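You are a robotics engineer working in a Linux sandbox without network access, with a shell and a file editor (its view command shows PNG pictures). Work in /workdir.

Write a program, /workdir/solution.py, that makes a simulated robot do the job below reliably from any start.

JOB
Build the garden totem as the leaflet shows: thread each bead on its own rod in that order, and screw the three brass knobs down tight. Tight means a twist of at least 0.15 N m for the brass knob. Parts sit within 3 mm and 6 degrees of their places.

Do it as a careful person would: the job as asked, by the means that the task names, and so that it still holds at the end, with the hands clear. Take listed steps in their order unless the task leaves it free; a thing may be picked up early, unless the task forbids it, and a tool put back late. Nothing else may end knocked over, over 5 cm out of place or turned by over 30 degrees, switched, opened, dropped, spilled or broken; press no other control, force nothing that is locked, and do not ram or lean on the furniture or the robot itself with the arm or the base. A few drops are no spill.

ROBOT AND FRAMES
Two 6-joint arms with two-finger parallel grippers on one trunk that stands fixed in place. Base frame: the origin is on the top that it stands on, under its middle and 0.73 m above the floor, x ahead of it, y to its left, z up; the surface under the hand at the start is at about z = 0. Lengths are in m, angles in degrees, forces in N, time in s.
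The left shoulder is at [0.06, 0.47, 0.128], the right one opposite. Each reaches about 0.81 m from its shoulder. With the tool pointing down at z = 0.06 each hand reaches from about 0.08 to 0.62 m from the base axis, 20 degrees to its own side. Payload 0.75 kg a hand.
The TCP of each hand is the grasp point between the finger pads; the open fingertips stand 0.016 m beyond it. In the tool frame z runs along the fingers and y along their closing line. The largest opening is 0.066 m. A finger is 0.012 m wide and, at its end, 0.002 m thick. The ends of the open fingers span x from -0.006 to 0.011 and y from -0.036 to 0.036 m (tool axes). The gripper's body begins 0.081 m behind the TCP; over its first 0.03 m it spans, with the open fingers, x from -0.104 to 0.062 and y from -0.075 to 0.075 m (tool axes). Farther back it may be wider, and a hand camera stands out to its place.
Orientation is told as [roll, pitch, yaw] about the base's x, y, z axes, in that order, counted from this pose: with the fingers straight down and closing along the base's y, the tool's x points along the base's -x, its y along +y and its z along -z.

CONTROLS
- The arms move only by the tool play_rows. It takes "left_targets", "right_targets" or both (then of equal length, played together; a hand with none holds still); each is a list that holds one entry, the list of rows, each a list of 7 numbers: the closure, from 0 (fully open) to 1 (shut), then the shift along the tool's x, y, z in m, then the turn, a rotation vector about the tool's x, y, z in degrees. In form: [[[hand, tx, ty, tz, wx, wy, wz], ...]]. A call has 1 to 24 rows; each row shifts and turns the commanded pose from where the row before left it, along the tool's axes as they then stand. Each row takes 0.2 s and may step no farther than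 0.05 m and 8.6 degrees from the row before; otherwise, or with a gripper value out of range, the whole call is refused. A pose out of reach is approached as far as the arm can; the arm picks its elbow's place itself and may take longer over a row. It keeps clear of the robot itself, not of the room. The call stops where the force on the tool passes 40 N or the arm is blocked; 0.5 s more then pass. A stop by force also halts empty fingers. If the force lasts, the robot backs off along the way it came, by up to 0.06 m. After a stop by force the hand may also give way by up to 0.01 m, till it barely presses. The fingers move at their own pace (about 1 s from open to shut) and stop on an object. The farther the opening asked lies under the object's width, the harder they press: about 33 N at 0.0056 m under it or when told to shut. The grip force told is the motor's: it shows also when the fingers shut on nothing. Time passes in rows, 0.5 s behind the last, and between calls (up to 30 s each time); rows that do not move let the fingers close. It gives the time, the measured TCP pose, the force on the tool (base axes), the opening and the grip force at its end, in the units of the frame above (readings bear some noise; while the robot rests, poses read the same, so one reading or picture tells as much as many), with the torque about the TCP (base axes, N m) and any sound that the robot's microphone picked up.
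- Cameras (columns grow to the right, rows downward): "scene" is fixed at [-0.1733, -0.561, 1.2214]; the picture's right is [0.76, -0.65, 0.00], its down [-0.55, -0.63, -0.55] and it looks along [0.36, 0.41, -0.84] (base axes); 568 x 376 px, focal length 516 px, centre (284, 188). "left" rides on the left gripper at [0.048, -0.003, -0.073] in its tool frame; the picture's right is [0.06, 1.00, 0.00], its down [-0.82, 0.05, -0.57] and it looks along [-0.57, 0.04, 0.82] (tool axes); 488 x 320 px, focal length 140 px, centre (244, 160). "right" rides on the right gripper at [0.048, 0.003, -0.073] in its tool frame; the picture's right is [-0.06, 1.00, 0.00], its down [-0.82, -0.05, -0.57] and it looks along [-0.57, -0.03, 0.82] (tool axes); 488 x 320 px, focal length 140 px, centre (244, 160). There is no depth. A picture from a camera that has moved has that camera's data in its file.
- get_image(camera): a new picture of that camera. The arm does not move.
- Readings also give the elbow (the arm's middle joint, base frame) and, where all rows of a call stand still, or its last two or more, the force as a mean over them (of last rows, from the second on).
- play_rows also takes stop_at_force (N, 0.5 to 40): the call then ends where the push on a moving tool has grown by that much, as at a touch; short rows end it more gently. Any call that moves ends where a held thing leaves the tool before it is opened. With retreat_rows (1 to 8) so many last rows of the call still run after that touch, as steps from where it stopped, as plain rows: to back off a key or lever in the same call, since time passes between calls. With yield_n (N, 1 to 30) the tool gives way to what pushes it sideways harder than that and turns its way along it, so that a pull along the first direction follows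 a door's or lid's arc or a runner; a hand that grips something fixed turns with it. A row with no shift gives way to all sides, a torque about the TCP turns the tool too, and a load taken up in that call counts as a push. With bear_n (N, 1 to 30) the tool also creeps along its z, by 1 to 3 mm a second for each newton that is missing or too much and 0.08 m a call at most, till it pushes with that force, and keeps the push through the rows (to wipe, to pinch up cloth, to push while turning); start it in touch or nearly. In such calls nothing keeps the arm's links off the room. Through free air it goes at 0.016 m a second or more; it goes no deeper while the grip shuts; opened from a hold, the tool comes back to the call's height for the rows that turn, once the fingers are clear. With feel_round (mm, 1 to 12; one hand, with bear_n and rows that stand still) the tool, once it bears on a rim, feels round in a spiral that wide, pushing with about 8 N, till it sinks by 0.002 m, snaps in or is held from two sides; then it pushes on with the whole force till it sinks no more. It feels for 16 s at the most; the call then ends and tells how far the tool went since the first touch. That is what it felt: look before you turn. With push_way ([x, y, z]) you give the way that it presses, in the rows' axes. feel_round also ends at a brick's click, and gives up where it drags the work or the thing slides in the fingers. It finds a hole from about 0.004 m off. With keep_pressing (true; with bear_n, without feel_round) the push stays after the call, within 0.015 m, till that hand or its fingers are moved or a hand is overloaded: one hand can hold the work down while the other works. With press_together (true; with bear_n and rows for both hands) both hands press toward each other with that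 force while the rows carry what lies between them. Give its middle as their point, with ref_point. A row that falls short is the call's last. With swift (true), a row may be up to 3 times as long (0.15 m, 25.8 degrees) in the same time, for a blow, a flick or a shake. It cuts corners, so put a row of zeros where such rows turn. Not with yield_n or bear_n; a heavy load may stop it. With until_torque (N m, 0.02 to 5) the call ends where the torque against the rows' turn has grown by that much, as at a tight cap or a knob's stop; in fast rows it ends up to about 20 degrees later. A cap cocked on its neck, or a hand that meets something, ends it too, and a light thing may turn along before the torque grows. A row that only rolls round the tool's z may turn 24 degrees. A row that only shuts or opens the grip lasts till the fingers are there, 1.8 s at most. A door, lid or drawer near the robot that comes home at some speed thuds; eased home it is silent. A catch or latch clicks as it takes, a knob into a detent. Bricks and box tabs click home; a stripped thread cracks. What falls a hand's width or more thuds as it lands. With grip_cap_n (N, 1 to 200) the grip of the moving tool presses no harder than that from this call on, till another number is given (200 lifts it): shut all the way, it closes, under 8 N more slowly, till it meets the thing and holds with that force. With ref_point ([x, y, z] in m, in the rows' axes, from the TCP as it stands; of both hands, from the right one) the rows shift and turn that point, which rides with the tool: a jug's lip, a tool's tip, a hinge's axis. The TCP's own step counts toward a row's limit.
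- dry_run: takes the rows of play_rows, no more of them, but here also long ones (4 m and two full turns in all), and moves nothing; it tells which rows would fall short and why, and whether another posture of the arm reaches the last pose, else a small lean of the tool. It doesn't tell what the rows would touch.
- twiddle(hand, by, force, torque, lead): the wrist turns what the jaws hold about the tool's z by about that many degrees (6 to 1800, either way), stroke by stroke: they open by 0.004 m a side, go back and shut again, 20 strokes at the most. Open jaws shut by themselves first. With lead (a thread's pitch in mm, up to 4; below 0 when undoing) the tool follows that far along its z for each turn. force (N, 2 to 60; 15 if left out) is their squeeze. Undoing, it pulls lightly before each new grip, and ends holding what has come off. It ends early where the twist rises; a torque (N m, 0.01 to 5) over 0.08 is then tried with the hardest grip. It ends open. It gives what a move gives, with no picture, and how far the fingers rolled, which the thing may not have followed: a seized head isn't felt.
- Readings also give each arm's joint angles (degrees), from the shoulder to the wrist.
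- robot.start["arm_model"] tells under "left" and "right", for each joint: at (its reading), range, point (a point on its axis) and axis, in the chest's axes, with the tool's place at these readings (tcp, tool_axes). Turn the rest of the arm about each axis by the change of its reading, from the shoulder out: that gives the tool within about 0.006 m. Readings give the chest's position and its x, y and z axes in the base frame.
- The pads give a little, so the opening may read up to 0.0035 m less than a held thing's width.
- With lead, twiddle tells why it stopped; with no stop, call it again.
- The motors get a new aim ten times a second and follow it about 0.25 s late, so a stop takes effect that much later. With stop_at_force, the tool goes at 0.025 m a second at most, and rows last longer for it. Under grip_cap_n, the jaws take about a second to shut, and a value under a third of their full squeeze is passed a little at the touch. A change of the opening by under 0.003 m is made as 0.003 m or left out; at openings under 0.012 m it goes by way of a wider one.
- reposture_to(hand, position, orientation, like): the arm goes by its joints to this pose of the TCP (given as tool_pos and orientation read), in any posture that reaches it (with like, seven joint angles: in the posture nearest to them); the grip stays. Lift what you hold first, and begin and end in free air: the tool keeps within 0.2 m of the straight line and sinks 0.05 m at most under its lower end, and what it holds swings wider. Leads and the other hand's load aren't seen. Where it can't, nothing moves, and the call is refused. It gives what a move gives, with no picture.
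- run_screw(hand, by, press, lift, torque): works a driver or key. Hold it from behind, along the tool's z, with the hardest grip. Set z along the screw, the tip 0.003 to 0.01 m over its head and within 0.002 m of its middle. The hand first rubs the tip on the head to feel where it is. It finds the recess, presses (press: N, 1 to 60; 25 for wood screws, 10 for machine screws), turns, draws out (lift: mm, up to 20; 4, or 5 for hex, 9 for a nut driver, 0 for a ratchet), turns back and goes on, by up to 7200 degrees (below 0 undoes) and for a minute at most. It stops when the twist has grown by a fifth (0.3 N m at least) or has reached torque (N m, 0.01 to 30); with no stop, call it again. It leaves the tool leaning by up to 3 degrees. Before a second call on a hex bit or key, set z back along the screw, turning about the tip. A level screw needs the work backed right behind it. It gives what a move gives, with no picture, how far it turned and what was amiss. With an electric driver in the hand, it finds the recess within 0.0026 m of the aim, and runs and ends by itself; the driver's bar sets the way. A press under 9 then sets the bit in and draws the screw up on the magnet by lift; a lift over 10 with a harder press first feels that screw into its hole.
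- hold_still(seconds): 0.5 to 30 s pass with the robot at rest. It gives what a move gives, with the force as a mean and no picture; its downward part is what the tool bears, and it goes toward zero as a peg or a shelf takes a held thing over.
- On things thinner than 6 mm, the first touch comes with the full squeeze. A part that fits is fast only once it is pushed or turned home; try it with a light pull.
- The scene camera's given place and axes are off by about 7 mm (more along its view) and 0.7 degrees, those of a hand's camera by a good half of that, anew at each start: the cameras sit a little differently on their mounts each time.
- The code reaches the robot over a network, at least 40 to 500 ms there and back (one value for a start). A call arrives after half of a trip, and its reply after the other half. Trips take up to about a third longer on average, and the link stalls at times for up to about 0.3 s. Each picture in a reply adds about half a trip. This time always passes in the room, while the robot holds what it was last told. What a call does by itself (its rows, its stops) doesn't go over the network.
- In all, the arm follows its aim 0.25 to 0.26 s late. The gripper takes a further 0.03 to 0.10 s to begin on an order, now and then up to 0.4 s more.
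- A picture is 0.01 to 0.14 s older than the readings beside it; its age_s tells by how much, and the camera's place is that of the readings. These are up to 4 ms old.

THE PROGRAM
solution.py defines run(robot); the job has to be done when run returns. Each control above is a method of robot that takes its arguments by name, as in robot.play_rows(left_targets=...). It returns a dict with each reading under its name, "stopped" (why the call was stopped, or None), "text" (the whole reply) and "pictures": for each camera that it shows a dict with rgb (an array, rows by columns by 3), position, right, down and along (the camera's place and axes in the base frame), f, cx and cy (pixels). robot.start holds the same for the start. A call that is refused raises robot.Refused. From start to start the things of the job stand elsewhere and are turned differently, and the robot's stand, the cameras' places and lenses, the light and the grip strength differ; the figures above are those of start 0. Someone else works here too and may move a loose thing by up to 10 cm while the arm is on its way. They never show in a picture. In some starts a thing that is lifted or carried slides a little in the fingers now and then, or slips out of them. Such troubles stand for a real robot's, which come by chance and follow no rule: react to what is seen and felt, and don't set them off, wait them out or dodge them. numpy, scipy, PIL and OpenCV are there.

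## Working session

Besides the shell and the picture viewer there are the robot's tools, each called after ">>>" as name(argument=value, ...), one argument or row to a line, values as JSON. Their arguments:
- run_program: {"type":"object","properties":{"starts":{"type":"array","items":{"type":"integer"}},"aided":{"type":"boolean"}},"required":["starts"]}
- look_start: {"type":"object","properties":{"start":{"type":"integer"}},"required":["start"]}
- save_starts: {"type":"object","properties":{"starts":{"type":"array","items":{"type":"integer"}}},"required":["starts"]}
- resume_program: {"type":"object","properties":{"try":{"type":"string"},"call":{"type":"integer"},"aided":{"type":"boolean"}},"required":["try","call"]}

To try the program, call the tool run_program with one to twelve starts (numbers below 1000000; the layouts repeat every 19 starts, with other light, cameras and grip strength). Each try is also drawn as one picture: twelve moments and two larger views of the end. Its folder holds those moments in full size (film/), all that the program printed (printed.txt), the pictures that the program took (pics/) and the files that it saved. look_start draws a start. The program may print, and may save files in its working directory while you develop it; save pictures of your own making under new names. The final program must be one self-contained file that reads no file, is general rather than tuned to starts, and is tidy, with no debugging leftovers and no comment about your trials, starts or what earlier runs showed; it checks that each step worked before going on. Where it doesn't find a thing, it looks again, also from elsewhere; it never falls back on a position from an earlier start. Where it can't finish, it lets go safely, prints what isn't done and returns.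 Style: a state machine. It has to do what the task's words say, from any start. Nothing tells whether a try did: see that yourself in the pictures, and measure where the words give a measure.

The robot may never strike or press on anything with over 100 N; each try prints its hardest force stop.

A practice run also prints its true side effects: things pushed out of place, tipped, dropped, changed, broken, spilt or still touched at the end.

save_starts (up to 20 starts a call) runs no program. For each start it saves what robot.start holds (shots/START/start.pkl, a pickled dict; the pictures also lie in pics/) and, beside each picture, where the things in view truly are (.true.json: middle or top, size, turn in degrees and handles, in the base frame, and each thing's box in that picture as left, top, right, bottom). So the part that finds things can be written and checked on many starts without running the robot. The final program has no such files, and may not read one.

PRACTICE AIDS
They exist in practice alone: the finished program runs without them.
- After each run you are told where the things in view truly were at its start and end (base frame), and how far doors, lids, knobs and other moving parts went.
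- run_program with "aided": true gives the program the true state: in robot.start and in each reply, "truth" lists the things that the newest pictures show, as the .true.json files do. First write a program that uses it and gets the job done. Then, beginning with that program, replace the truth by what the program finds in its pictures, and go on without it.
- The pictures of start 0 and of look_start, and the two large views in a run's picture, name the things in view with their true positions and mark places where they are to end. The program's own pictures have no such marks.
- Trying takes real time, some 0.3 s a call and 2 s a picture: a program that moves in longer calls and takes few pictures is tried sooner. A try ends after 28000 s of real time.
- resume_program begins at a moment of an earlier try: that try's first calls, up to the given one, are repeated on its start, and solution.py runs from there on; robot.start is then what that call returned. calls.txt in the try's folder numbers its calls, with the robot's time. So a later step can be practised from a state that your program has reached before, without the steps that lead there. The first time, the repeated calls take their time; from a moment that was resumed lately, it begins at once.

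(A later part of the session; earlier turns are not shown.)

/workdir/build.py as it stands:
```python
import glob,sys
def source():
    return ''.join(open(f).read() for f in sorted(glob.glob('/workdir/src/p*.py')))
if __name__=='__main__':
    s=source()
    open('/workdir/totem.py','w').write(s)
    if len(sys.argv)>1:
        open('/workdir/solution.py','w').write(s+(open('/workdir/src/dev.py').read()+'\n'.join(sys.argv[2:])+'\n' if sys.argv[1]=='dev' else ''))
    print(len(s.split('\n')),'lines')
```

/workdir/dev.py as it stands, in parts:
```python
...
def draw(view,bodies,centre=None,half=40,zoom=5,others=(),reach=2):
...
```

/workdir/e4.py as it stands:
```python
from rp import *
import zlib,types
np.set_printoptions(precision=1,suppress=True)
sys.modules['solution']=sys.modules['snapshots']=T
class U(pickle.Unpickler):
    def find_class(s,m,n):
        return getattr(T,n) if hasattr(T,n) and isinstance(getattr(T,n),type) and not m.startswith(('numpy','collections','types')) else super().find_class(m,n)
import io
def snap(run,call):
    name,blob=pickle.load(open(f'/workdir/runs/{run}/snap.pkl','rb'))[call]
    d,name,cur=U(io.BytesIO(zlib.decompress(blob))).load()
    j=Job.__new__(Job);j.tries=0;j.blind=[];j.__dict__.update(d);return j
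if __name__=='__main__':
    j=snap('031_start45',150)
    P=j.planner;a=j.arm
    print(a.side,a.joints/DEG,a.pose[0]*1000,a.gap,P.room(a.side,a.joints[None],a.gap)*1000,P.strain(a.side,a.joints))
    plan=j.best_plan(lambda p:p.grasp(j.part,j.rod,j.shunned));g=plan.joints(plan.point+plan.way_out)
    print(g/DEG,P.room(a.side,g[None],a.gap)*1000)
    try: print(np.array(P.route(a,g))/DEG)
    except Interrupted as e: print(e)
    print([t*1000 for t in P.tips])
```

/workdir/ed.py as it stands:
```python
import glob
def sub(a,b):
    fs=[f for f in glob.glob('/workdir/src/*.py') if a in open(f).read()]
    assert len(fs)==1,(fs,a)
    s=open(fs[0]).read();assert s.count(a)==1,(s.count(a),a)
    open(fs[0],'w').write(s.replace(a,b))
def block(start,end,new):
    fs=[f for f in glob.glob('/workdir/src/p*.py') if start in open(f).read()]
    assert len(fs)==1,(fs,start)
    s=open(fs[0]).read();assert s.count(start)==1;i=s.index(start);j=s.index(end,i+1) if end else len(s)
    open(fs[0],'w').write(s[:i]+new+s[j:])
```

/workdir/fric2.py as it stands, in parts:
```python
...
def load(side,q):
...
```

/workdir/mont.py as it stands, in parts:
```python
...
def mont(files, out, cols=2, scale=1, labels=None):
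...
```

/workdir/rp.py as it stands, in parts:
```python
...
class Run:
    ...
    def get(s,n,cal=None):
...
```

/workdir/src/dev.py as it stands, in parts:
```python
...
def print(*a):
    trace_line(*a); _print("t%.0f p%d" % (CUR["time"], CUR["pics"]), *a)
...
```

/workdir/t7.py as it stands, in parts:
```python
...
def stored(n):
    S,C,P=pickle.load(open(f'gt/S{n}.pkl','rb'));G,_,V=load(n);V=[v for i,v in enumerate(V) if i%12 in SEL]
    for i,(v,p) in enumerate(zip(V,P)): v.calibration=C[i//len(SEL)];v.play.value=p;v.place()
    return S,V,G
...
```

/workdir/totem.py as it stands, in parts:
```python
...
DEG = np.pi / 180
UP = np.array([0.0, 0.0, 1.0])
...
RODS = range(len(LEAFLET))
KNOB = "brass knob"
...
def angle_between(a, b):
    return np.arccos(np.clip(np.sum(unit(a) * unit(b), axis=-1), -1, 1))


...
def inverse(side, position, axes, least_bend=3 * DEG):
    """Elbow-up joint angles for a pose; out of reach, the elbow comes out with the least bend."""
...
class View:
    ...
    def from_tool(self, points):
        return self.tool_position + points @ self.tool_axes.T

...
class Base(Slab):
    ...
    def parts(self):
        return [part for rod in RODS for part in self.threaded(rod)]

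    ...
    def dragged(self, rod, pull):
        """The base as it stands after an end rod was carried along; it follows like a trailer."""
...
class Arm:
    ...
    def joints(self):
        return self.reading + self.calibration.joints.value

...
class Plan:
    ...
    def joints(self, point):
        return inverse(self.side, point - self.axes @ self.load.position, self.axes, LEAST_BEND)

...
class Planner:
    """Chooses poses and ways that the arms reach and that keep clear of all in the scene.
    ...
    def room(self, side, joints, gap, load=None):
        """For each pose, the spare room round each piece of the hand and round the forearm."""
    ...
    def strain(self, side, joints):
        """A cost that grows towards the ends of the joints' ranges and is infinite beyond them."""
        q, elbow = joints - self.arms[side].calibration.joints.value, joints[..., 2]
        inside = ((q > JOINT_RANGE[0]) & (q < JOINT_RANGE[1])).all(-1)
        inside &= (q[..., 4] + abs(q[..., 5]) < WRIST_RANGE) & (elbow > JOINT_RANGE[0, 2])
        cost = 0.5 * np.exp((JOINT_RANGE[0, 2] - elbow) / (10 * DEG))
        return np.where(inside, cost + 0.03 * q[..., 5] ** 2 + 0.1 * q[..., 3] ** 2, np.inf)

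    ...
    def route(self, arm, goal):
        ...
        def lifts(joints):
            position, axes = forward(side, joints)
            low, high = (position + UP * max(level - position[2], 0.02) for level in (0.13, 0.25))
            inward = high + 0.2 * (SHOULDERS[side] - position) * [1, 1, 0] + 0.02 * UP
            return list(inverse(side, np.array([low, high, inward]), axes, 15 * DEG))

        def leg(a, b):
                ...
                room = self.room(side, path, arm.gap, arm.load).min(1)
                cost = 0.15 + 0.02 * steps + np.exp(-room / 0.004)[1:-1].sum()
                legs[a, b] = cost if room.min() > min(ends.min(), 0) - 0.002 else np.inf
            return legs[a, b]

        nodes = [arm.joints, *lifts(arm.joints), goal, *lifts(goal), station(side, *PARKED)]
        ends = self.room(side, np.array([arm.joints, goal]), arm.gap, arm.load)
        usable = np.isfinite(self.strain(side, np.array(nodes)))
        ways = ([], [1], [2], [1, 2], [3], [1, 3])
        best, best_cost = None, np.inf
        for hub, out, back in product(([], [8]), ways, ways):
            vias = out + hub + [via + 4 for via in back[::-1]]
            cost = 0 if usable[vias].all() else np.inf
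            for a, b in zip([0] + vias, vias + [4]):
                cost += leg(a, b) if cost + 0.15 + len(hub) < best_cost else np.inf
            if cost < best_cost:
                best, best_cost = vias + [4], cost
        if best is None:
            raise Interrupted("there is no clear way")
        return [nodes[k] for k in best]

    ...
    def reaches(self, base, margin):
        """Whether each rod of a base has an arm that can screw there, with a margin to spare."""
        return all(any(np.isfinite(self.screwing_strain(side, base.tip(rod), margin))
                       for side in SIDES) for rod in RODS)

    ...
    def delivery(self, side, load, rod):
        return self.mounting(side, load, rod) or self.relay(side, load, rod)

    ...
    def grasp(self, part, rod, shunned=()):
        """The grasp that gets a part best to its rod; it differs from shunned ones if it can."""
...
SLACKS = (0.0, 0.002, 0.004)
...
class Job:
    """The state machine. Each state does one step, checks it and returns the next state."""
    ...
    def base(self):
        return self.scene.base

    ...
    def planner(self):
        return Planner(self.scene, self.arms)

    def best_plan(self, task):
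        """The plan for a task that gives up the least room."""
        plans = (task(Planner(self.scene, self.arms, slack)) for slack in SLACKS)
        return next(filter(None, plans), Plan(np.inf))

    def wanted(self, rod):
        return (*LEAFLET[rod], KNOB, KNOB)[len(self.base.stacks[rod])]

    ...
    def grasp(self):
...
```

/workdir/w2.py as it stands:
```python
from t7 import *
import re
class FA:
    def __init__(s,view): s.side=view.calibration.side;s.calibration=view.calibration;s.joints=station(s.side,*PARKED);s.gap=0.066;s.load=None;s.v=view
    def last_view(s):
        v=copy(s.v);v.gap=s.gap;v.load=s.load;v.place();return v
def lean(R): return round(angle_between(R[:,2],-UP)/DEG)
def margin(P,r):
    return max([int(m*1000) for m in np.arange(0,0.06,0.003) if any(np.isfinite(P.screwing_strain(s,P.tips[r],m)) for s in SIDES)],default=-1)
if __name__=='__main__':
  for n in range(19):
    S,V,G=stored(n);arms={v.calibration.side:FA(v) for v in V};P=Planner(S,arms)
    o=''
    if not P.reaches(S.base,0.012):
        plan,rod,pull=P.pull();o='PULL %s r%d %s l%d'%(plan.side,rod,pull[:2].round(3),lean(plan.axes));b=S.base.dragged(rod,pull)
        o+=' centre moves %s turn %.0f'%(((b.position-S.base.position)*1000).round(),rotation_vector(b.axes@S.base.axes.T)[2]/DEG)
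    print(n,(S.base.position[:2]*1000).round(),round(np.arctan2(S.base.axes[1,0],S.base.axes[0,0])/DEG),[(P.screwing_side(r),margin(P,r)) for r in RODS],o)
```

```bash
cd /workdir && sed -n 125,182p src/p3_scene.py; cat > e5.py <<'EOF'
from e4 import *
j=snap('031_start45',150)
P=j.planner;a=j.arm;side=a.side
plan=j.best_plan(lambda p:p.grasp(j.part,j.rod,j.shunned));g=plan.joints(plan.point+plan.way_out)
print(plan.side,side)
position,axes=a.pose
print(a.joints/DEG, angle_between(axes[:,2],-UP)/DEG)
for lv in (0.13,0.16,0.2,0.25):
    q=inverse(side,position+UP*(lv-position[2]),axes,15*DEG)
    path=np.linspace(a.joints,q,12)
    print(lv,q/DEG,P.strain(side,q),P.room(side,path,a.gap).min(1)*1000)
EOF
python e5.py
```

```text
    """Near views that show a point, from directions as different as there are."""
    views = [view for view in views if within_sight(view, point)
             and view.sees(point + circle(0.015, 0, 4), view.bare, 0).all()]
    chosen = []

    def cost(view):
        sight = view.position - point
        repeats = sum(np.exp(-angle_between(sight, c.position - point) / 0.3) for c in chosen)
        return np.linalg.norm(sight) * (1 + repeats)

    while views and len(chosen) < count:
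        chosen.append(min(views, key=cost))
        views.remove(chosen[-1])
    return chosen


def seeds(views, base):
    """Places at which several sightings agree, each with a word of the kinds it may be."""
    seen = {}
    for view in views:
        for word, pixel, height in sightings(view):
            height += BASE_SIZE[2] * (base.inside(view.on_level(pixel, height + BASE_SIZE[2])) > 0)
            seen.setdefault(word, []).append(view.on_level(pixel, height)[:2])
    for word, points in seen.items():
        points = np.array(points)
        while len(points):
            apart = np.linalg.norm(points[:, None] - points, axis=2)
            middle = np.exp(-(apart / 0.008) ** 2).sum(1).argmax()
            group = points[apart[middle] < 0.011]
            place = np.r_[group.mean(0), 0.02]
            if len(group) >= min(2, len(best_views(views, place, 3)) / 2):
                yield word, place
            points = points[apart[middle] > 0.019]


def lying_axes(kind):
    """The ways other than flat in which a kind may come to rest."""
    ways = ([(45, range(0, 360, 60)), (90, range(0, 360, 60)), (135, range(0, 360, 60)), (180, [0])]
            if kind == KNOB else [(35, range(0, 360, 90)), (90, range(0, 180, 45))])
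    return [turn(2, azimuth * DEG) @ turn(1, tilt * DEG) @ UP
            for tilt, azimuths in ways for azimuth in azimuths]


class Scene:
    """Where everything is. Loose parts are those that still have to go on a rod."""

    def __init__(self, views, stacks):
        learn_wood(views)
        adjust([Fingers(np.zeros(3))], views[::2], (20, 10, 5), calibrate=True)
        for view in views:
            view.place()
        align_views(views)
        place, axes = find_rectangle(views, "wood", BOARD_SIZE, BOARD_SIZE[2])
        self.board = Board(place, axes, [0.02, 0.02, 0, 0, 0, 0.05])
        adjust([self.board], views, (6, 3))
        self.leaflet = max((self.try_leaflet(across, views[::2]) for across in (-0.06, -0.02, 0.02, 0.06)),
                           key=lambda leaflet: agreement(leaflet, views[::2]))
        self.loose, self.mistakes = [], []
left left
[-71.4  48.1  38.4   3.7 105.3  19. ] 12.26379968451818
0.13 [-71.4  49.2  32.    3.8 110.5  19.4] 0.15735187369668427 [2.9 4.8 6.7 7.4 7.1 7.1 7.3 7.7 7.3 7.  6.9 7.1]
0.16 [-71.4  49.4  26.2   4.  116.1  19.8] 0.27499025245370873 [2.9 7.1 6.6 6.9 6.1 6.2 5.3 5.2 4.3 3.8 5.  5. ]
0.2 [-71.4  45.9  26.2   4.1 119.5  20.1] 0.2751633891054472 [ 2.9  5.9  5.2  4.   2.2  0.5  1.2 -0.3  0.3 -0.8  0.5  6.9]
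0.25 [-71.4  41.9  26.2   4.3 123.5  20.4] inf [ 2.9  4.7  2.8  0.6 -0.6 -3.7 -3.4  1.4 11.1 20.7 31.  41.3]
```

```bash
cd /workdir && python - <<'EOF'
from ed import *
sub('''            return list(inverse(side, np.array([low, high, inward]), axes, 15 * DEG))
''','''            swung = joints - [0, 18 * DEG, 0, 0, 0, 0]
            return [*inverse(side, np.array([low, high, inward]), axes, 15 * DEG), swung]
''')
sub('''        ways = ([], [1], [2], [1, 2], [3], [1, 3])
''','''        ways = ([], [1], [2], [1, 2], [3], [1, 3], [4], [1, 4])
''')
sub('''product(([], [8]), ways, ways):
            vias = out + hub + [via + 4 for via in back[::-1]]''','''product(([], [10]), ways, ways):
            vias = out + hub + [via + 5 for via in back[::-1]]''')
sub('zip([0] + vias, vias + [4])','zip([0] + vias, vias + [5])')
sub('vias + [4], cost','vias + [5], cost')
EOF
python build.py dev && python e4.py && cat t7.py | head -40; cat w4.py
```

```text
2010 lines
left [-71.4  48.1  38.4   3.7 105.3  19. ] [238.2 -20.7 107.7] 0.0391 [[ 48.2  52.2  58.6  70.9  98.1 129.9  93.5 127.1 121.7 124.   15.9  12.    9.2   6.7  12.   20.3  16.2   2.9  24.3  50.   73.9]] 0.0859146994344821
[-43.5   1.9 114.7   0.1  63.4  21. ] [[ 62.7  67.7  75.7  90.6 112.1 123.7 117.6 134.7 133.6 184.7  36.7  41.4  49.   55.   55.   54.   53.   53.   52.   50.  180.1]]
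[[-71.4  49.2  32.    3.8 110.5  19.4]
 [-71.4  30.1  38.4   3.7 105.3  19. ]
 [-43.5   1.9 114.7   0.1  63.4  21. ]]
[array([366. ,  40.2, 162.4]), array([287.4,  25.8, 190.8]), array([208.7,  11.1, 169. ])]
from t1 import *
SEL=[0,1,2,3,4,5,6,7,9,11]
def one(n):
    G,cals,V=load(n);V=[v for i,v in enumerate(V) if i%12 in SEL]
    t=time.process_time();S=Scene(V,[[],[],[]]);t=time.process_time()-t
    b=G['base'];bad=[]
    K=[(p,G['parts'][p.kind]) for p in S.loose if p.kind in G['parts']]
    D=np.array([(p.position-g['centre'])*1000 for p,g in K]);X=np.array([g['centre'][:2] for p,g in K])-[0.33,0]
    ok=np.hypot(*D[:,:2].T)<15;A=np.zeros((len(X),2,3));A[:,0,0]=A[:,1,1]=1;A[:,0,2]=-X[:,1];A[:,1,2]=X[:,0]
    s=np.linalg.lstsq(A[ok].reshape(-1,3),D[ok,:2].ravel())[0];D[:,:2]-=A@s
    for (p,g),d in zip(K,D):
        gt=min(g['tilt'],180-g['tilt'])
        if np.hypot(*d[:2])>3 or abs(p.tilt/DEG-gt)>6: bad.append('%s %d,%d,%d t%d/%d'%(p.kind,*d,p.tilt/DEG,gt))
    sc=sorted((round(float(agreement(p,best_views(V,p.position,4),S.bodies(p))),2),p.kind) for p in S.loose)
    lf=S.board.local(S.leaflet.position)
    print(n,'%.0fs'%t,'gauge',s.round(),'sd',np.std(D[ok],0).round(1),'lf',(lf[:2]*1000-[140,0]).round(0),round(S.leaflet.value[5]/DEG,1),'kn',[round(p.tilt/DEG) for p in S.loose if p.kind==KNOB],sc[0],S.missing(V[0]) or '',bad or '','BASE' if abs((np.arctan2(S.base.axes[1,0],S.base.axes[0,0])/DEG-b['yaw']-90+180)%360-180)>3 else '',flush=True)
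    return S,V,G
def stored(n):
    S,C,P=pickle.load(open(f'gt/S{n}.pkl','rb'));G,_,V=load(n);V=[v for i,v in enumerate(V) if i%12 in SEL]
    for i,(v,p) in enumerate(zip(V,P)): v.calibration=C[i//len(SEL)];v.play.value=p;v.place()
    return S,V,G
if __name__=='__main__':
    for n in map(int,sys.argv[1:]):
        S,V,G=one(n);pickle.dump((S,[v.calibration for v in V[::len(SEL)]],[v.play.value for v in V]),open(f'gt/S{n}.pkl','wb'))
from rp import *
for name in ('027_start1','027_start7'):
    R=Run(name);o=[]
    for n in R.where('regrip'):
        v,S=R.get(n);rod=v.entry['rod'];seat=S.base.threaded(rod)[-1];o=[]
        for rise in (0,0.003,0.006):
            k=S.topmost(rod,v,rise,0.0002);o.append(k and '%.2f %s'%(agreement(k,[v]),((k.position-seat.position)[:2]*1000).round(1)))
        print(n,rod,o)
```

```bash
cd /workdir && cat > w5.py <<'EOF'
from w2 import *
for n in map(int,sys.argv[1:]):
    S,V,G=stored(n);arms={v.calibration.side:FA(v) for v in V};P=Planner(S,arms)
    o=[]
    if not P.reaches(S.base,0.007):
        plan,rod,pull=P.pull();S.base=S.base.dragged(rod,pull);o.append('PULL')
    j=Job.__new__(Job);j.scene=S;j.arms=arms
    done=set()
    for step in range(19):
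        rod=min((r for r in RODS if KNOB not in S.base.stacks[r]),key=lambda r:(j.wanted(r)==KNOB,len(S.base.stacks[r])))
        kind=j.wanted(rod);parts=[p for p in S.loose if p.kind==kind]
        if not parts: o.append('no '+kind);S.base.stacks[rod].append(kind);continue
        parts.sort(key=lambda p:j.planner.grasp(p,rod).cost);part=parts[0]
        for slack in SLACKS:
            P=Planner(S,arms,slack);plan=P.grasp(part,rod)
            if plan: break
        if not plan: o.append('NONE %s %s'%(kind,(part.position*1000).round()))
        else:
            S.loose.remove(part);d=Planner(S,arms,slack).delivery(plan.side,plan.load,rod);S.loose.append(part)
            if slack or plan.cost>9 or not d.on_rod: o.append('%s s%.0f c%.1f %s t%.0f l%d'%(kind,slack*1000,plan.cost,'' if d.on_rod else 'relay',part.tilt/DEG,lean(plan.axes)))
        S.loose.remove(part);S.base.stacks[rod].append(kind)
    print(n,o,flush=True)
EOF
nohup python w5.py $(seq 0 18) > w5.out 2>&1 &
```

```text
(no output)
```

>>> run_program(
  starts=[40,41],
)

```text
start 40: the program ran to its end; ended at 1884 s after 964 calls; force stops 0; side effects: none; picture: runs/036_start40/film.png
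truly, at the start (base frame, m): totem base middle [0.276, -0.006, 0.1], turned -156.0 degrees; disc bead middle [0.338, 0.336, 0.021], turned 112.0 degrees; round bead middle [0.223, -0.418, 0.014], turned 9.0 degrees; tapered bead middle [0.168, -0.246, 0.012], turned -148.0 degrees; disc bead middle [0.465, 0.307, 0.021], turned 108.0 degrees; barrel bead middle [0.218, 0.147, 0.025], turned 54.0 degrees; barrel bead middle [0.227, 0.249, 0.025], turned -69.0 degrees; disc bead middle [0.47, -0.121, 0.021], turned 65.0 degrees; round bead middle [0.345, -0.267, 0.026], turned -125.0 degrees; tapered bead middle [0.237, 0.371, 0.024], turned 153.0 degrees; disc bead middle [0.346, -0.336, 0.021], turned -178.0 degrees; round bead middle [0.412, -0.33, 0.026], turned -131.0 degrees; round bead middle [0.35, 0.267, 0.026], turned 90.0 degrees; disc bead middle [0.344, 0.176, 0.021], turned -93.0 degrees; tapered bead middle [0.35, -0.155, 0.024], turned 90.0 degrees; barrel bead middle [0.269, -0.206, 0.025], turned 43.0 degrees
truly, at the end (base frame, m): totem base middle [0.277, -0.004, 0.1], turned -156.0 degrees; disc bead middle [0.351, 0.028, 0.051], turned 138.0 degrees; round bead middle [0.351, 0.028, 0.073], turned -104.0 degrees; tapered bead middle [0.35, 0.028, 0.098], turned 6.0 degrees; disc bead middle [0.35, 0.028, 0.118], turned 89.0 degrees; barrel bead middle [0.35, 0.028, 0.14], turned 63.0 degrees; barrel bead middle [0.277, -0.004, 0.054], turned -68.0 degrees; disc bead middle [0.277, -0.004, 0.075], turned 60.0 degrees; round bead middle [0.277, -0.004, 0.098], turned -111.0 degrees; tapered bead middle [0.277, -0.004, 0.123], turned -173.0 degrees; disc bead middle [0.276, -0.004, 0.143], turned -114.0 degrees; round bead middle [0.276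, -0.004, 0.166], turned -107.0 degrees; round bead middle [0.204, -0.037, 0.054], turned 15.0 degrees; disc bead middle [0.204, -0.036, 0.076], turned -94.0 degrees; tapered bead middle [0.204, -0.036, 0.096], turned 86.0 degrees; barrel bead middle [0.204, -0.036, 0.121], turned 28.0 degrees
t537 p79     ! 537.3 [] stopped in row 11 (right hand): the held thing left the tool; the commanded pose is now the measured one
t537 p79 grasp: stopped in row 11 (right hand): the held thing left the tool; the commanded pose is now the measured one
t963 p124     ! 963.3 [] stopped in row 11 (left hand): the held thing left the tool; the commanded pose is now the measured one
t963 p124 grasp: stopped in row 11 (left hand): the held thing left the tool; the commanded pose is now the measured one
t1884 p196 END t1884 c966 p196 cpu80 {0, 1, 2} [6, 7, 6] grip 32.7

start 41: the program ran to its end; ended at 2928 s after 1157 calls; force stops 0; side effects: none; picture: runs/036_start41/film.png
truly, at the start (base frame, m): totem base middle [0.31, 0.015, 0.101], turned -90.0 degrees; disc bead middle [0.35, 0.349, 0.021], turned 90.0 degrees; round bead middle [0.222, -0.265, 0.026], turned 70.0 degrees; tapered bead middle [0.287, -0.238, 0.024], turned 175.0 degrees; disc bead middle [0.506, 0.302, 0.015], turned -99.0 degrees; barrel bead middle [0.187, 0.27, 0.015], turned 90.0 degrees; barrel bead middle [0.26, 0.267, 0.025], turned 90.0 degrees; disc bead middle [0.423, 0.027, 0.021], turned -132.0 degrees; round bead middle [0.26, -0.155, 0.026], turned 90.0 degrees; tapered bead middle [0.259, 0.333, 0.024], turned 46.0 degrees; disc bead middle [0.426, -0.275, 0.021], turned 57.0 degrees; round bead middle [0.34, -0.361, 0.026], turned 179.0 degrees; round bead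 middle [0.35, 0.267, 0.026], turned 90.0 degrees; disc bead middle [0.412, 0.256, 0.021], turned 0.0 degrees; tapered bead middle [0.395, -0.382, 0.014], turned 2.0 degrees; barrel bead middle [0.341, -0.165, 0.025], turned -146.0 degrees
truly, at the end (base frame, m): totem base middle [0.325, 0.077, 0.101], turned -98.0 degrees; disc bead middle [0.336, 0.156, 0.051], turned 78.0 degrees; round bead middle [0.337, 0.157, 0.073], turned 15.0 degrees; tapered bead middle [0.337, 0.157, 0.099], turned 170.0 degrees; disc bead middle [0.337, 0.157, 0.119], turned -152.0 degrees; barrel bead middle [0.337, 0.156, 0.14], turned -79.0 degrees; barrel bead middle [0.326, 0.078, 0.055], turned 10.0 degrees; disc bead middle [0.325, 0.078, 0.076], turned 119.0 degrees; round bead middle [0.326, 0.077, 0.099], turned 27.0 degrees; tapered bead middle [0.326, 0.077, 0.124], turned -64.0 degrees; disc bead middle [0.326, 0.077, 0.144], turned 80.0 degrees; round bead middle [0.326, 0.077, 0.167], turned -168.0 degrees; round bead middle [0.314, -0.002, 0.056], turned -75.0 degrees; disc bead middle [0.314, -0.002, 0.078], turned -31.0 degrees; tapered bead middle [0.314, -0.002, 0.098], turned -120.0 degrees; barrel bead middle [0.314, -0.002, 0.123], turned -179.0 degrees
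t208 p27 thread: the bead does not go on the rod
t1370 p124 thread: the bead does not go on the rod
t1402 p126 thread: the bead does not go on the rod
t1628 p143 catch_thread: the knob has not caught the thread
t1656 p145 catch_thread: the knob has not caught the thread
t1661 p146 aim: the hand did not arrive
t1752 p161 catch_thread: the knob has not caught the thread
t2794 p230 catch_thread: the knob has not caught the thread
t2827 p232 catch_thread: the knob has not caught the thread
t2858 p234 catch_thread: the knob has not caught the thread
t2927 p241 Not done: rod 1 from the left still needs its brass knob.
t2927 p241 END t2927 c1159 p241 cpu136 {1, 2} [5, 7, 6] grip 29.8
```

View /workdir/runs/036_start40/film.png

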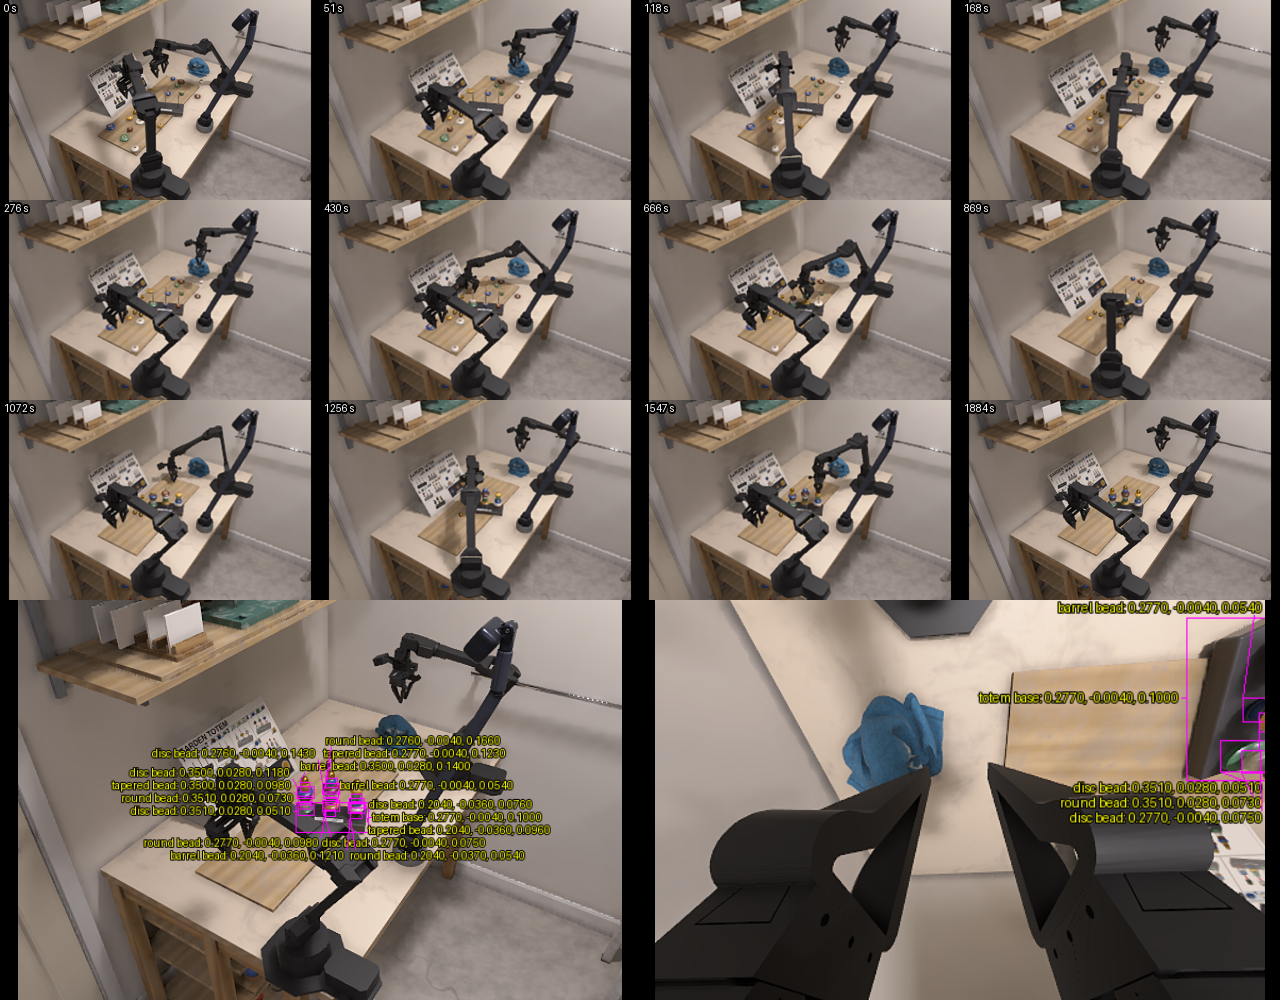

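```bash
cd /workdir; cat w5.out; ls runs/036_start40; grep -n "" runs/036_start41/trace.txt | sed -n '/t15[0-9][0-9] /,$p' | grep -v "centre\|     move\|roll" | cut -c1-130 | head -120
```

```text
0 ['brass knob s0 c10.5 relay t44 l21', 'brass knob s0 c15.1 relay t150 l21']
1 ['brass knob s0 c4.6 relay t61 l33', 'brass knob s0 c6.4 relay t27 l28', 'brass knob s0 c14.4 relay t139 l14']
2 ['brass knob s0 c6.7 relay t0 l35', 'brass knob s0 c9.6 relay t121 l19']
3 ['yellow barrel s0 c5.4 relay t89 l37', 'brass knob s0 c12.4 relay t91 l21', 'brass knob s0 c17.4 relay t141 l21', 'brass knob s0 c14.6 relay t139 l14']
4 ['green barrel s0 c7.0 relay t84 l35', 'yellow barrel s0 c7.1 relay t89 l35', 'yellow tapered s0 c5.4 relay t50 l1', 'brass knob s0 c10.9 relay t53 l17']
5 ['PULL', 'white disc s0 c5.1 relay t28 l21', 'NONE yellow barrel [197. 113.  14.]', 'brass knob s0 c3.7 relay t0 l7', 'brass knob s0 c9.0 relay t0 l7']
6 ['brass knob s0 c4.0 relay t0 l21', 'brass knob s0 c16.1 relay t97 l14']
7 ['PULL', 'brass knob s0 c4.0 relay t0 l21', 'brass knob s0 c5.5 relay t33 l22', 'brass knob s4 c8.8 relay t28 l35']
8 ['white round s0 c9.9 relay t0 l14']
9 ['brass knob s0 c3.9 relay t0 l21', 'brass knob s0 c3.7 relay t0 l14', 'brass knob s0 c15.0 relay t139 l21']
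10 ['brass knob s0 c3.9 relay t0 l21', 'brass knob s0 c11.5 relay t134 l21', 'brass knob s0 c9.1 relay t87 l18']
11 ['PULL', 'green barrel s0 c7.7 relay t88 l32']
12 ['white round s0 c5.8 relay t0 l28', 'brown tapered s0 c8.5 relay t0 l21', 'brass knob s0 c4.5 relay t46 l4', 'brass knob s0 c8.9 relay t97 l6', 'brass knob s0 c7.8 relay t94 l10']
13 ['brass knob s0 c3.9 relay t0 l14', 'brass knob s0 c7.4 relay t83 l1', 'brass knob s0 c12.6 relay t94 l14']
14 ['white round s0 c7.0 relay t0 l21', 'brass knob s0 c4.3 relay t9 l16', 'brass knob s0 c3.8 relay t0 l14']
15 ['PULL', 'brass knob s0 c4.5 relay t0 l28', 'brass knob s0 c5.1 relay t30 l19', 'brass knob s0 c7.5 relay t91 l28']
16 ['brass knob s0 c23.9 relay t151 l21']
17 ['brown tapered s0 c5.5 relay t0 l7', 'brass knob s0 c4.8 relay t20 l6', 'brass knob s2 c5.4 relay t45 l14']
18 ['brass knob s0 c8.2 relay t66 l11', 'brass knob s0 c14.5 relay t149 l14']
calls.txt
film
film.png
log.pkl
pics
printed.txt
snap.pkl
solution.py
trace.txt
560:approach t1510 c570 p135 cpu67 rod 0 brass knob #1
561:     best_plan left cost 4.2 lean 28 slant 28 rod False at [471. -63.7 22.8] gap 43
562:     follow_part True 0.87 [3.6 0.7 0. ] at [474.6 -62.9 22.8]
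563:grasp t1529 c576 p136 cpu68 rod 0 brass knob #1
567:inspect t1546 c583 p136 cpu68 rod 0 brass knob #1
568:     fit_load 0.73 [4.4 0.1 5.7] tilt 27 (was [2.9 0. 6.8] 27) gap 24.4
569:     best_plan left cost 3.2 lean 27 slant 27 rod False at [380. 360.  27.6] gap 35
570:put_down t1546 c584 p137 cpu69 rod 0 brass knob #1
571:     fit_load 0.75 [4.2 0.2 5.7] tilt 27 (was [4.4 0.1 5.7] 27) gap 24.4
574:examine t1567 c590 p138 cpu71 rod 0 brass knob #2
575:     recognise True 0.80 [381.4 359.1 23.6] tilt 0
576:approach t1576 c595 p140 cpu71 rod 0 brass knob #2
577:     best_plan left cost 0.6 lean 0 slant 0 rod False at [381.4 359.1 23.6] gap 43
578:     follow_part True 0.83 [ 0.2 0. -0.2] at [381.6 359.1 23.4]
579:grasp t1582 c598 p141 cpu72 rod 0 brass knob #2
583:inspect t1596 c603 p141 cpu72 rod 0 brass knob #2
584:     fit_load 0.68 [0.4 0.2 7. ] tilt 1 (was [0. 0. 7.2] 1) gap 24.4
585:     best_plan left cost 0.4 lean 0 slant 1 rod True at [311.4 92. 175. ] gap 34
586:aim t1596 c604 p142 cpu72 rod 0 brass knob #2
587:     fit_load 0.68 [ 0.2 -0.  6.7] tilt 1 (was [0.4 0.2 7. ] 1) gap 24.4
588:     follow_base True 0.54 [ 1.8 -1.1 1.3] [0.1 0.1 0.2]
589:     follow_rod True 0.35 [-0.1 0.2 -0. ] tip [312.7 91.8 163.7]
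590:     best_plan left cost 0.4 lean 0 slant 1 rod True at [312.7 91.8 174.7] gap 34
591:thread t1603 c606 p143 cpu73 rod 0 brass knob #2
595:catch_thread t1614 c611 p143 cpu73 rod 0 brass knob #2
597:catch_thread: the knob has not caught the thread
598:recover t1628 c615 p143 cpu73 rod 0 brass knob #2
599:inspect t1630 c616 p143 cpu73 rod 0 brass knob #3
600:     fit_load 0.69 [-0.4 0.1 0.8] tilt 1 (was [ 0.2 -0.  6.7] 1) gap 23.8
601:     best_plan left cost 0.4 lean 0 slant 1 rod True at [312.7 91.8 174.7] gap 34
602:aim t1630 c617 p144 cpu73 rod 0 brass knob #3
603:     fit_load 0.70 [-0.4 0.2 0.7] tilt 1 (was [-0.4 0.1 0.8] 1) gap 23.8
604:     follow_base True 0.55 [ 0.3 -0.2 1.1] [0.  0.1 0.2]
605:     follow_rod True 0.39 [-0.2 0.2 -0. ] tip [312.6 91.9 163.4]
606:     best_plan left cost 0.4 lean 1 slant 1 rod True at [312.7 91.9 174.4] gap 34
607:thread t1633 c619 p145 cpu74 rod 0 brass knob #3
611:catch_thread t1642 c622 p145 cpu74 rod 0 brass knob #3
613:catch_thread: the knob has not caught the thread
614:recover t1656 c626 p145 cpu74 rod 0 brass knob #3
615:inspect t1658 c627 p145 cpu74 rod 0 brass knob #4
616:     fit_load 0.55 [-0.  0.2 4.8] tilt 1 (was [-0.4 0.2 0.7] 1) gap 23.8
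617:     best_plan left cost 0.4 lean 1 slant 1 rod True at [312.7 91.9 174.4] gap 34
618:aim t1658 c628 p146 cpu74 rod 0 brass knob #4
619:aim: the hand did not arrive
620:recover t1661 c629 p146 cpu74 rod 0 brass knob #4
621:inspect t1662 c630 p146 cpu74 rod 0 brass knob #5
622:     fit_load 0.58 [-0.1 0.2 4.9] tilt 1 (was [-0.  0.2 4.8] 1) gap 24.1
623:     best_plan left cost 0.4 lean 1 slant 1 rod True at [312.7 91.9 174.4] gap 34
624:aim t1662 c631 p147 cpu74 rod 0 brass knob #5
625:     fit_load 0.67 [-0.1 0.2 4.9] tilt 1 (was [-0.1 0.2 4.9] 1) gap 24.1
626:     follow_base False 0.25 [ 0.3 -0.2 1.1] [0.  0.1 0.2]
627:inspect t1665 c633 p148 cpu75 rod 0 brass knob #6
628:     fit_load 0.69 [-0.1 0.2 4.9] tilt 1 (was [-0.1 0.2 4.9] 1) gap 24.1
629:     best_plan left cost 0.4 lean 1 slant 1 rod True at [312.7 91.9 174.4] gap 34
630:aim t1665 c634 p149 cpu76 rod 0 brass knob #6
631:     fit_load 0.67 [-0.3 -0.1 5.2] tilt 1 (was [-0.1 0.2 4.9] 1) gap 24.1
632:     follow_base False 0.19 [ 0.3 -0.2 1.1] [0.  0.1 0.2]
633:search t1671 c636 p150 cpu77 rod 0 brass knob #6
634:     follow_base False 0.08 [ 0.3 -0.2 1.1] [0.  0.1 0.2]
635:inspect t1714 c655 p159 cpu86 rod 0 brass knob #7
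636:     fit_load 0.69 [0.2 0.1 4.7] tilt 1 (was [-0.3 -0.1 5.2] 1) gap 23.8
637:     best_plan left cost 0.3 lean 1 slant 1 rod True at [313.4 134.1 173.5] gap 34
638:aim t1714 c656 p160 cpu87 rod 0 brass knob #7
639:     fit_load 0.74 [-0.3 0.1 5.2] tilt 1 (was [0.2 0.1 4.7] 1) gap 23.8
640:     follow_base True 0.45 [ 3.4 -1.1 1.9] [-0.   0.1  1.1]
641:     follow_rod True 0.33 [ 0. -0.1 -0. ] tip [315.4 133. 164.3]
642:     best_plan left cost 0.3 lean 1 slant 1 rod True at [315.4 132.9 175.3] gap 34
643:thread t1729 c658 p161 cpu87 rod 0 brass knob #7
647:catch_thread t1738 c661 p161 cpu87 rod 0 brass knob #7
649:catch_thread: the knob has not caught the thread
650:recover t1752 c665 p161 cpu87 rod 0 brass knob #7
651:inspect t1754 c666 p161 cpu87 rod 0 brass knob #8
652:     fit_load 0.57 [-3.5 0.1 9.2] tilt 1 (was [-0.3 0.1 5.2] 1) gap 23.8
653:     best_plan left cost 3.1 lean 1 slant 1 rod False at [420. 360.  23.5] gap 35
654:put_down t1754 c667 p162 cpu88 rod 0 brass knob #8
655:     fit_load 0.64 [-0.6 0.3 5.9] tilt 1 (was [-3.5 0.1 9.2] 1) gap 23.8
658:examine t1773 c673 p163 cpu89 rod 2 brass knob #1
659:     recognise True 0.75 [421.2 359.5 24.2] tilt 0
660:approach t1781 c678 p165 cpu90 rod 2 brass knob #1
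661:     best_plan left cost 5.1 lean 21 slant 21 rod False at [421.2 359.5 24.2] gap 43
662:     follow_part True 0.69 [ 0.1 0.1 -0.2] at [421.3 359.6 23.9]
663:grasp t1787 c681 p166 cpu91 rod 2 brass knob #1
667:inspect t1799 c685 p166 cpu91 rod 2 brass knob #1
668:     fit_load 0.72 [-0.7 0.2 7.9] tilt -21 (was [-0.7 -0.  8.9] -21) gap 24.4
669:     best_plan left cost 4.1 lean 21 slant 21 rod False at [ 240. -160.  26.1] gap 35
670:put_down t1799 c686 p167 cpu91 rod 2 brass knob #1
671:     fit_load 0.74 [-1.1 0.1 8.4] tilt -21 (was [-0.7 0.2 7.9] -21) gap 24.4
674:examine t1819 c692 p168 cpu93 rod 2 brass knob #2
675:     recognise True 0.85 [ 238.4 -159.5  22.5] tilt 0
676:approach t1838 c699 p170 cpu94 rod 2 brass knob #2
677:     best_plan right cost 0.6 lean 0 slant 0 rod False at [ 238.4 -159.5  22.5] gap 43
678:     follow_part True 0.69 [ 1.6 -0.6 -0.1] at [ 240. -160.2  22.3]
679:grasp t1848 c702 p171 cpu95 rod 2 brass knob #2
683:inspect t1858 c705 p171 cpu95 rod 2 brass knob #2
684:     fit_load 0.80 [-2.8 -0.2 7.5] tilt -0 (was [-0.6 -0.  7.7] -0) gap 24.4
685:     best_plan right cost 0.3 lean 0 slant 0 rod True at [311.1 -27. 180.9] gap 34
686:aim t1858 c706 p172 cpu95 rod 2 brass knob #2
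687:     fit_load 0.74 [-3.3 -0.2 8. ] tilt -0 (was [-2.8 -0.2 7.5] -0) gap 24.4
688:     follow_base True 0.22 [-1.  8.1 1.4] [ 0.2 -0.1 -1.4]
689:     follow_rod True 0.39 [-0.  0.4 0. ] tip [307.9 -18.8 169.1]
690:     best_plan right cost 3.1 lean 0 slant 0 rod False at [ 360. -320.  23.5] gap 35
691:put_down t1865 c708 p173 cpu97 rod 2 brass knob #2
692:     fit_load 0.78 [-2.6 -0.1 7.1] tilt -0 (was [-3.3 -0.2 8. ] -0) gap 24.4
695:examine t1886 c714 p174 cpu98 rod 2 brass knob #3
696:     recognise True 0.80 [ 361.5 -321.5  22.8] tilt 0
697:approach t1894 c719 p176 cpu99 rod 2 brass knob #3
698:     best_plan right cost 0.6 lean 0 slant 0 rod False at [ 361.5 -321.5  22.8] gap 43
699:     follow_part True 0.95 [ 0.3 0.5 -0.4] at [ 361.8 -321.  22.4]
700:grasp t1901 c722 p177 cpu100 rod 2 brass knob #3
704:inspect t1912 c726 p177 cpu100 rod 2 brass knob #3
705:     fit_load 0.64 [0.8 0. 6.1] tilt -1 (was [ 0.2 -0.  5.9] -1) gap 24.4
706:     best_plan right cost 0.4 lean 1 slant 1 rod True at [307.9 -18.8 180.1] gap 34
707:aim t1912 c727 p178 cpu100 rod 2 brass knob #3
708:     fit_load 0.72 [-0.1 -0.  7. ] tilt -1 (was [0.8 0. 6.1] -1) gap 24.4
709:     follow_base True 0.24 [-0.2 -0.1 1.7] [ 0.4  0.1 -0.1]
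710:     follow_rod True 0.40 [-0.2 0.3 0. ] tip [307.8 -18.8 169.3]
711:     best_plan right cost 0.4 lean 1 slant 1 rod True at [307.8 -18.9 180.3] gap 34
712:thread t1924 c730 p179 cpu101 rod 2 brass knob #3
716:catch_thread t1940 c737 p179 cpu102 rod 2 brass knob #3
718:regrip t1951 c741 p179 cpu102 rod 2 brass knob #3
```

```bash
cd /workdir && ls -la --time-style=full-iso runs/036_start40/ runs/036_start41 | grep -E "solution|trace|log.pkl|calls" ; sed -n '591,597p;607,613p;643,649p;712,717p' runs/036_start41/trace.txt; grep -n "catch_thread t" -A1 -B3 runs/036_start41/trace.txt | tail -32;  grep -n "catch_thread t" -A1 -B3 runs/036_start40/trace.txt; sed -n '607,630p' runs/036_start41/calls.txt | cut -c1-200
```

```text
-rw-r--r--  1 agent agent   21552 1970-01-01 00:00:00.000000000 +0000 calls.txt
-rw-r--r--  1 agent agent  651754 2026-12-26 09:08:37.037195746 +0000 log.pkl
-rw-r--r--  1 agent agent  104244 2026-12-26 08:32:01.271962045 +0000 solution.py
-rw-r--r--  1 agent agent   36554 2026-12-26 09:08:37.030888141 +0000 trace.txt
-rw-r--r--  1 agent agent   26257 1970-01-01 00:00:00.000000000 +0000 calls.txt
-rw-r--r--  1 agent agent  746580 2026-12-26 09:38:36.285972868 +0000 log.pkl
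-rw-r--r--  1 agent agent  104244 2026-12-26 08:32:01.041156050 +0000 solution.py
-rw-r--r--  1 agent agent   51728 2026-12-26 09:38:36.281709146 +0000 trace.txt
thread t1603 c606 p143 cpu73 rod 0 brass knob #2
     move [ 1.2 -0.8 1.1]
     centre [0. 0.4 5.5]
     move [ 2.2 -2.2 0.8]
catch_thread t1614 c611 p143 cpu73 rod 0 brass knob #2
     move [ 0.7 1.3 -1.7]
catch_thread: the knob has not caught the thread
thread t1633 c619 p145 cpu74 rod 0 brass knob #3
     move [-0.5 0.3 0.1]
     centre [-0.5 0.3 6.1]
     move [-1.1 -0.4 3.4]
catch_thread t1642 c622 p145 cpu74 rod 0 brass knob #3
     move [-3.1 0.1 -4.8]
catch_thread: the knob has not caught the thread
thread t1729 c658 p161 cpu87 rod 0 brass knob #7
     move [-0. -0.  0.4]
     centre [-0. -0.  6.4]
     move [-0.7 -0.4 4.6]
catch_thread t1738 c661 p161 cpu87 rod 0 brass knob #7
     move [-1.8 0.3 -4.9]
catch_thread: the knob has not caught the thread
thread t1924 c730 p179 cpu101 rod 2 brass knob #3
     move [-0.9 -1.2 -4. ]
     centre [1.5 1. 1. ]
     move [-3.2 0.  3.1]
catch_thread t1940 c737 p179 cpu102 rod 2 brass knob #3
     move [ 0.1  0. -12. ]
647:catch_thread t1738 c661 p161 cpu87 rod 0 brass knob #7
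648-     move [-1.8 0.3 -4.9]
--
713-     move [-0.9 -1.2 -4. ]
714-     centre [1.5 1. 1. ]
715-     move [-3.2 0.  3.1]
716:catch_thread t1940 c737 p179 cpu102 rod 2 brass knob #3
717-     move [ 0.1  0. -12. ]
--
851-     move [-0.  0.5 -3.1]
852-     centre [-0.  0.5 2.9]
853-     move [-0.8 -0.1 1.9]
854:catch_thread t2362 c917 p204 cpu120 rod 1 brass knob #3
855-     move [ 0.3 -0.2 -11.8]
--
989-     move [-2.6 0. -0.6]
990-     centre [-0.5 -0.  2.6]
991-     move [-1. -0.4 1.8]
992:catch_thread t2780 c1095 p230 cpu130 rod 0 brass knob #12
993-     move [-3.7 1.8 -5.4]
--
1005-     move [-2.5 0.5 -0.2]
1006-     centre [-1. -0.5 2. ]
1007-     move [-1.3 0.1 2.8]
1008:catch_thread t2814 c1110 p232 cpu131 rod 0 brass knob #13
1009-     move [-3.  1.7 -6.9]
--
1021-     move [-1.5 0.2 -0.5]
1022-     centre [ 0.1 -0.5 3.3]
1023-     move [-1.3 0.5 2.7]
1024:catch_thread t2844 c1123 p234 cpu132 rod 0 brass knob #14
1025-     move [-3.1 2.1 -5.6]
466-     move [-1.8 1. -4.2]
467-     centre [-0.4 0.4 4.3]
468-     move [-0.6 0.4 2.5]
469:catch_thread t1153 c559 p148 cpu64 rod 0 brass knob #1
470-     move [ -0.4  1. -11.8]
--
571-     move [1.3 0.5 2.5]
572-     centre [-1.8 0.6 7.9]
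573-     move [-1. 1. 2.]
574:catch_thread t1398 c694 p167 cpu73 rod 2 brass knob #2
575-     move [ 1.  -0.4 -11.2]
--
672-     move [ 0.1 -0.3 2.7]
673-     centre [ 0.1 -0.3 8.7]
674-     move [-0.8 0.6 4.2]
675:catch_thread t1647 c821 p185 cpu79 rod 1 brass knob #2
676-     move [ -0.5  1. -12.2]
607 1605.8 s play_rows
608 1608.2 s play_rows
609 1609.7 s play_rows
610 1611.3 s play_rows
611 1614.5 s play_rows
612 1615.9 s play_rows
613 1621.5 s play_rows
614 1624.5 s play_rows
615 1628.0 s play_rows
616 1630.2 s play_rows
617 1630.7 s get_image
618 1633.2 s play_rows
619 1633.7 s get_image
620 1636.2 s play_rows
621 1638.6 s play_rows
622 1641.7 s play_rows
623 1643.2 s play_rows
624 1648.8 s play_rows
625 1651.9 s play_rows
626 1655.5 s play_rows
627 1657.7 s play_rows
628 1658.3 s get_image
629 1660.7 s play_rows
630 1662.5 s play_rows
```

```bash
cd /workdir && ls -la --time-style=full-iso w5.out; cat rp.py; cat mont.py; cat dev.py | head -40; ls runs/036_start41/pics | sed -n '284,296p'
```

```text
-rw-r--r-- 1 agent agent 1993 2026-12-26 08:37:12.802972760 +0000 w5.out
from dev import *
import glob,json
from PIL import Image
class Run:
    def __init__(s,name):
        s.dir=glob.glob(f'/workdir/runs/{name}*')[0];s.log=pickle.load(open(s.dir+'/log.pkl','rb'))
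        s.files=[f for f in sorted(glob.glob(s.dir+'/pics/*.png'),key=lambda f:int(os.path.basename(f).split('_')[0])) if not os.path.basename(f).startswith('000')]
        s.files=s.files[-len(s.log):]
    def get(s,n,cal=None):
        n-=s.log[0]['n']-1;e=s.log[n-1];d=pickle.loads(e['blob']);c=Calibration.__new__(Calibration);c.side=e['side']
        j,m,c.wood,c.camera_position,c.camera_axes=(pickle.loads(s.log[cal-1]['blob']) if cal else d)['cal'][c.side]
        c.joints=Unknown(np.array([0.9,0.6,0.7,2.3,1.5,2.3])*DEG);c.mount=Unknown([0.004]*3+[0.4*DEG]*3);c.joints.value=j;c.mount.value=m
        def P(t):
            if t is None: return None
            p=Part(t[0],t[1]);p.axes=t[2];return p
        pic=dict(e['picture'],rgb=np.array(Image.open(s.files[n-1]).convert('RGB')))
        v=View(c,pic,e['gap'],P(d['load']));v.entry=e;S=None
        if 'base' in d:
            S=Scene.__new__(Scene);S.board=Board(*d['board'][1:]);S.leaflet=Leaflet(*d['leaflet'][1:]);S.base=Base(*d['base'][1:],d['stacks'])
            S.base.stacks=d['stacks'];S.loose=[P(t) for t in d['loose']];S.mistakes=[]
            S.part=min(S.loose,key=lambda p:np.linalg.norm(p.position-d['part'][1]),default=None) if d['part'] else None
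        return v,S
    def where(s,*states): return [e['n'] for e in s.log if e['state'] in states]
def room(load,v):
    p=Part(load.kind,v.from_tool(load.position),v.tool_axes@load.axis);p.held=True;p.frame=v.tool_axes;return p
import sys, numpy as np
from PIL import Image, ImageDraw
def mont(files, out, cols=2, scale=1, labels=None):
    ims=[Image.open(f).convert('RGB') if isinstance(f,str) else Image.fromarray(f) for f in files]
    ims=[i.resize((int(i.width*scale),int(i.height*scale)),Image.LANCZOS) for i in ims]
    w=max(i.width for i in ims);h=max(i.height for i in ims)
    rows=(len(ims)+cols-1)//cols
    M=Image.new('RGB',(w*cols,h*rows))
    for k,i in enumerate(ims):
        d=ImageDraw.Draw(i)
        l=labels[k] if labels else (files[k] if isinstance(files[k],str) else str(k))
        d.text((2,2),str(l)[-40:],fill=(255,0,255))
        M.paste(i,((k%cols)*w,(k//cols)*h))
    M.save(out)
if __name__=='__main__':
    mont(sys.argv[4:],sys.argv[1],int(sys.argv[2]),float(sys.argv[3]))
import os
os.environ['OPENBLAS_NUM_THREADS']='1'
import pickle,time,sys
import totem as T
from totem import *
from mont import mont
cv2.setNumThreads(1)
np.set_printoptions(precision=4,suppress=True,linewidth=200)
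def load(n,true_cal=False):
    G=pickle.load(open(f'/workdir/gt/{n}.pkl','rb'));st=G['start'];cals={}
    for h in SIDES:
        R=Rotation.from_euler('xyz',st[h+'_orientation'],degrees=True).as_matrix()@TOOL_DOWN
        c=cals[h]=Calibration(h,st['pictures'][h],np.array(st[h+'_tool_pos']),R)
        if true_cal:
            x=G['cal'][h];c.joints.value=x[:6].copy();c.mount.value=np.r_[x[6:9],c.camera_axes@x[9:]]
    V=[View(cals[v['h']],v['pic'],0.0659) for v in G['views']]
    return G,cals,V
def draw(view,bodies,centre=None,half=40,zoom=5,others=(),reach=2):
    if centre is None: x0=y0=0;w,h=view.size
    else:
        p=view.project(np.array(centre))[0];x0,y0=int(p[0])-half,int(p[1])-half;w=h=2*half
    M=np.array([[zoom,0,-x0*zoom+(zoom-1)/2],[0,zoom,-y0*zoom+(zoom-1)/2]],float)
    im=np.clip(cv2.warpAffine(view.rgb,M,(int(w*zoom),int(h*zoom)),flags=cv2.INTER_CUBIC),0,255).astype(np.uint8)
    for b in bodies:
        cover=view.cover(fingers=False) if b.held else view.cover(others)
        for c in b.contours(view):
            t=trace(view,c,cover,reach)
            if t is None: continue
            t=list(vars(t).values())[:4];px=view.project(t[0])[0]
            for p,n,f,cl in zip(px,*t[1:]):
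                a=M@[*p,1];e=M@[*(p+n*f),1]
                cv2.circle(im,tuple((a*16).astype(int)),int(10+2*zoom),(255,0,0),-1,cv2.LINE_AA,4)
                if cl>0.15: cv2.circle(im,tuple((e*16).astype(int)),int(8+2*zoom),(0,255,255) if cl>0.5 else (255,0,255),-1,cv2.LINE_AA,4)
    return im
466_right.png
468_right.json
468_right.png
479_right.json
479_right.png
483_left.json
483_left.png
485_left.json
485_left.png
490_left.json
490_left.png
494_left.json
494_left.png
```

```bash
cd /workdir && python - <<'EOF'
from rp import *
R=Run('036_start41')
ims=[];L=[]
for n in (143,144,146,147,162,231):
    v,S=R.get(n)
    ims.append(draw(v,[S.base],v.from_tool(v.load.position)-0.02*UP,half=70,zoom=3));L.append('%d %s z%.0f'%(n,v.entry['state'],v.tool_position[2]*1000))
mont(ims,'m.png',3,1,L)
EOF
```

```text
(no output)
```

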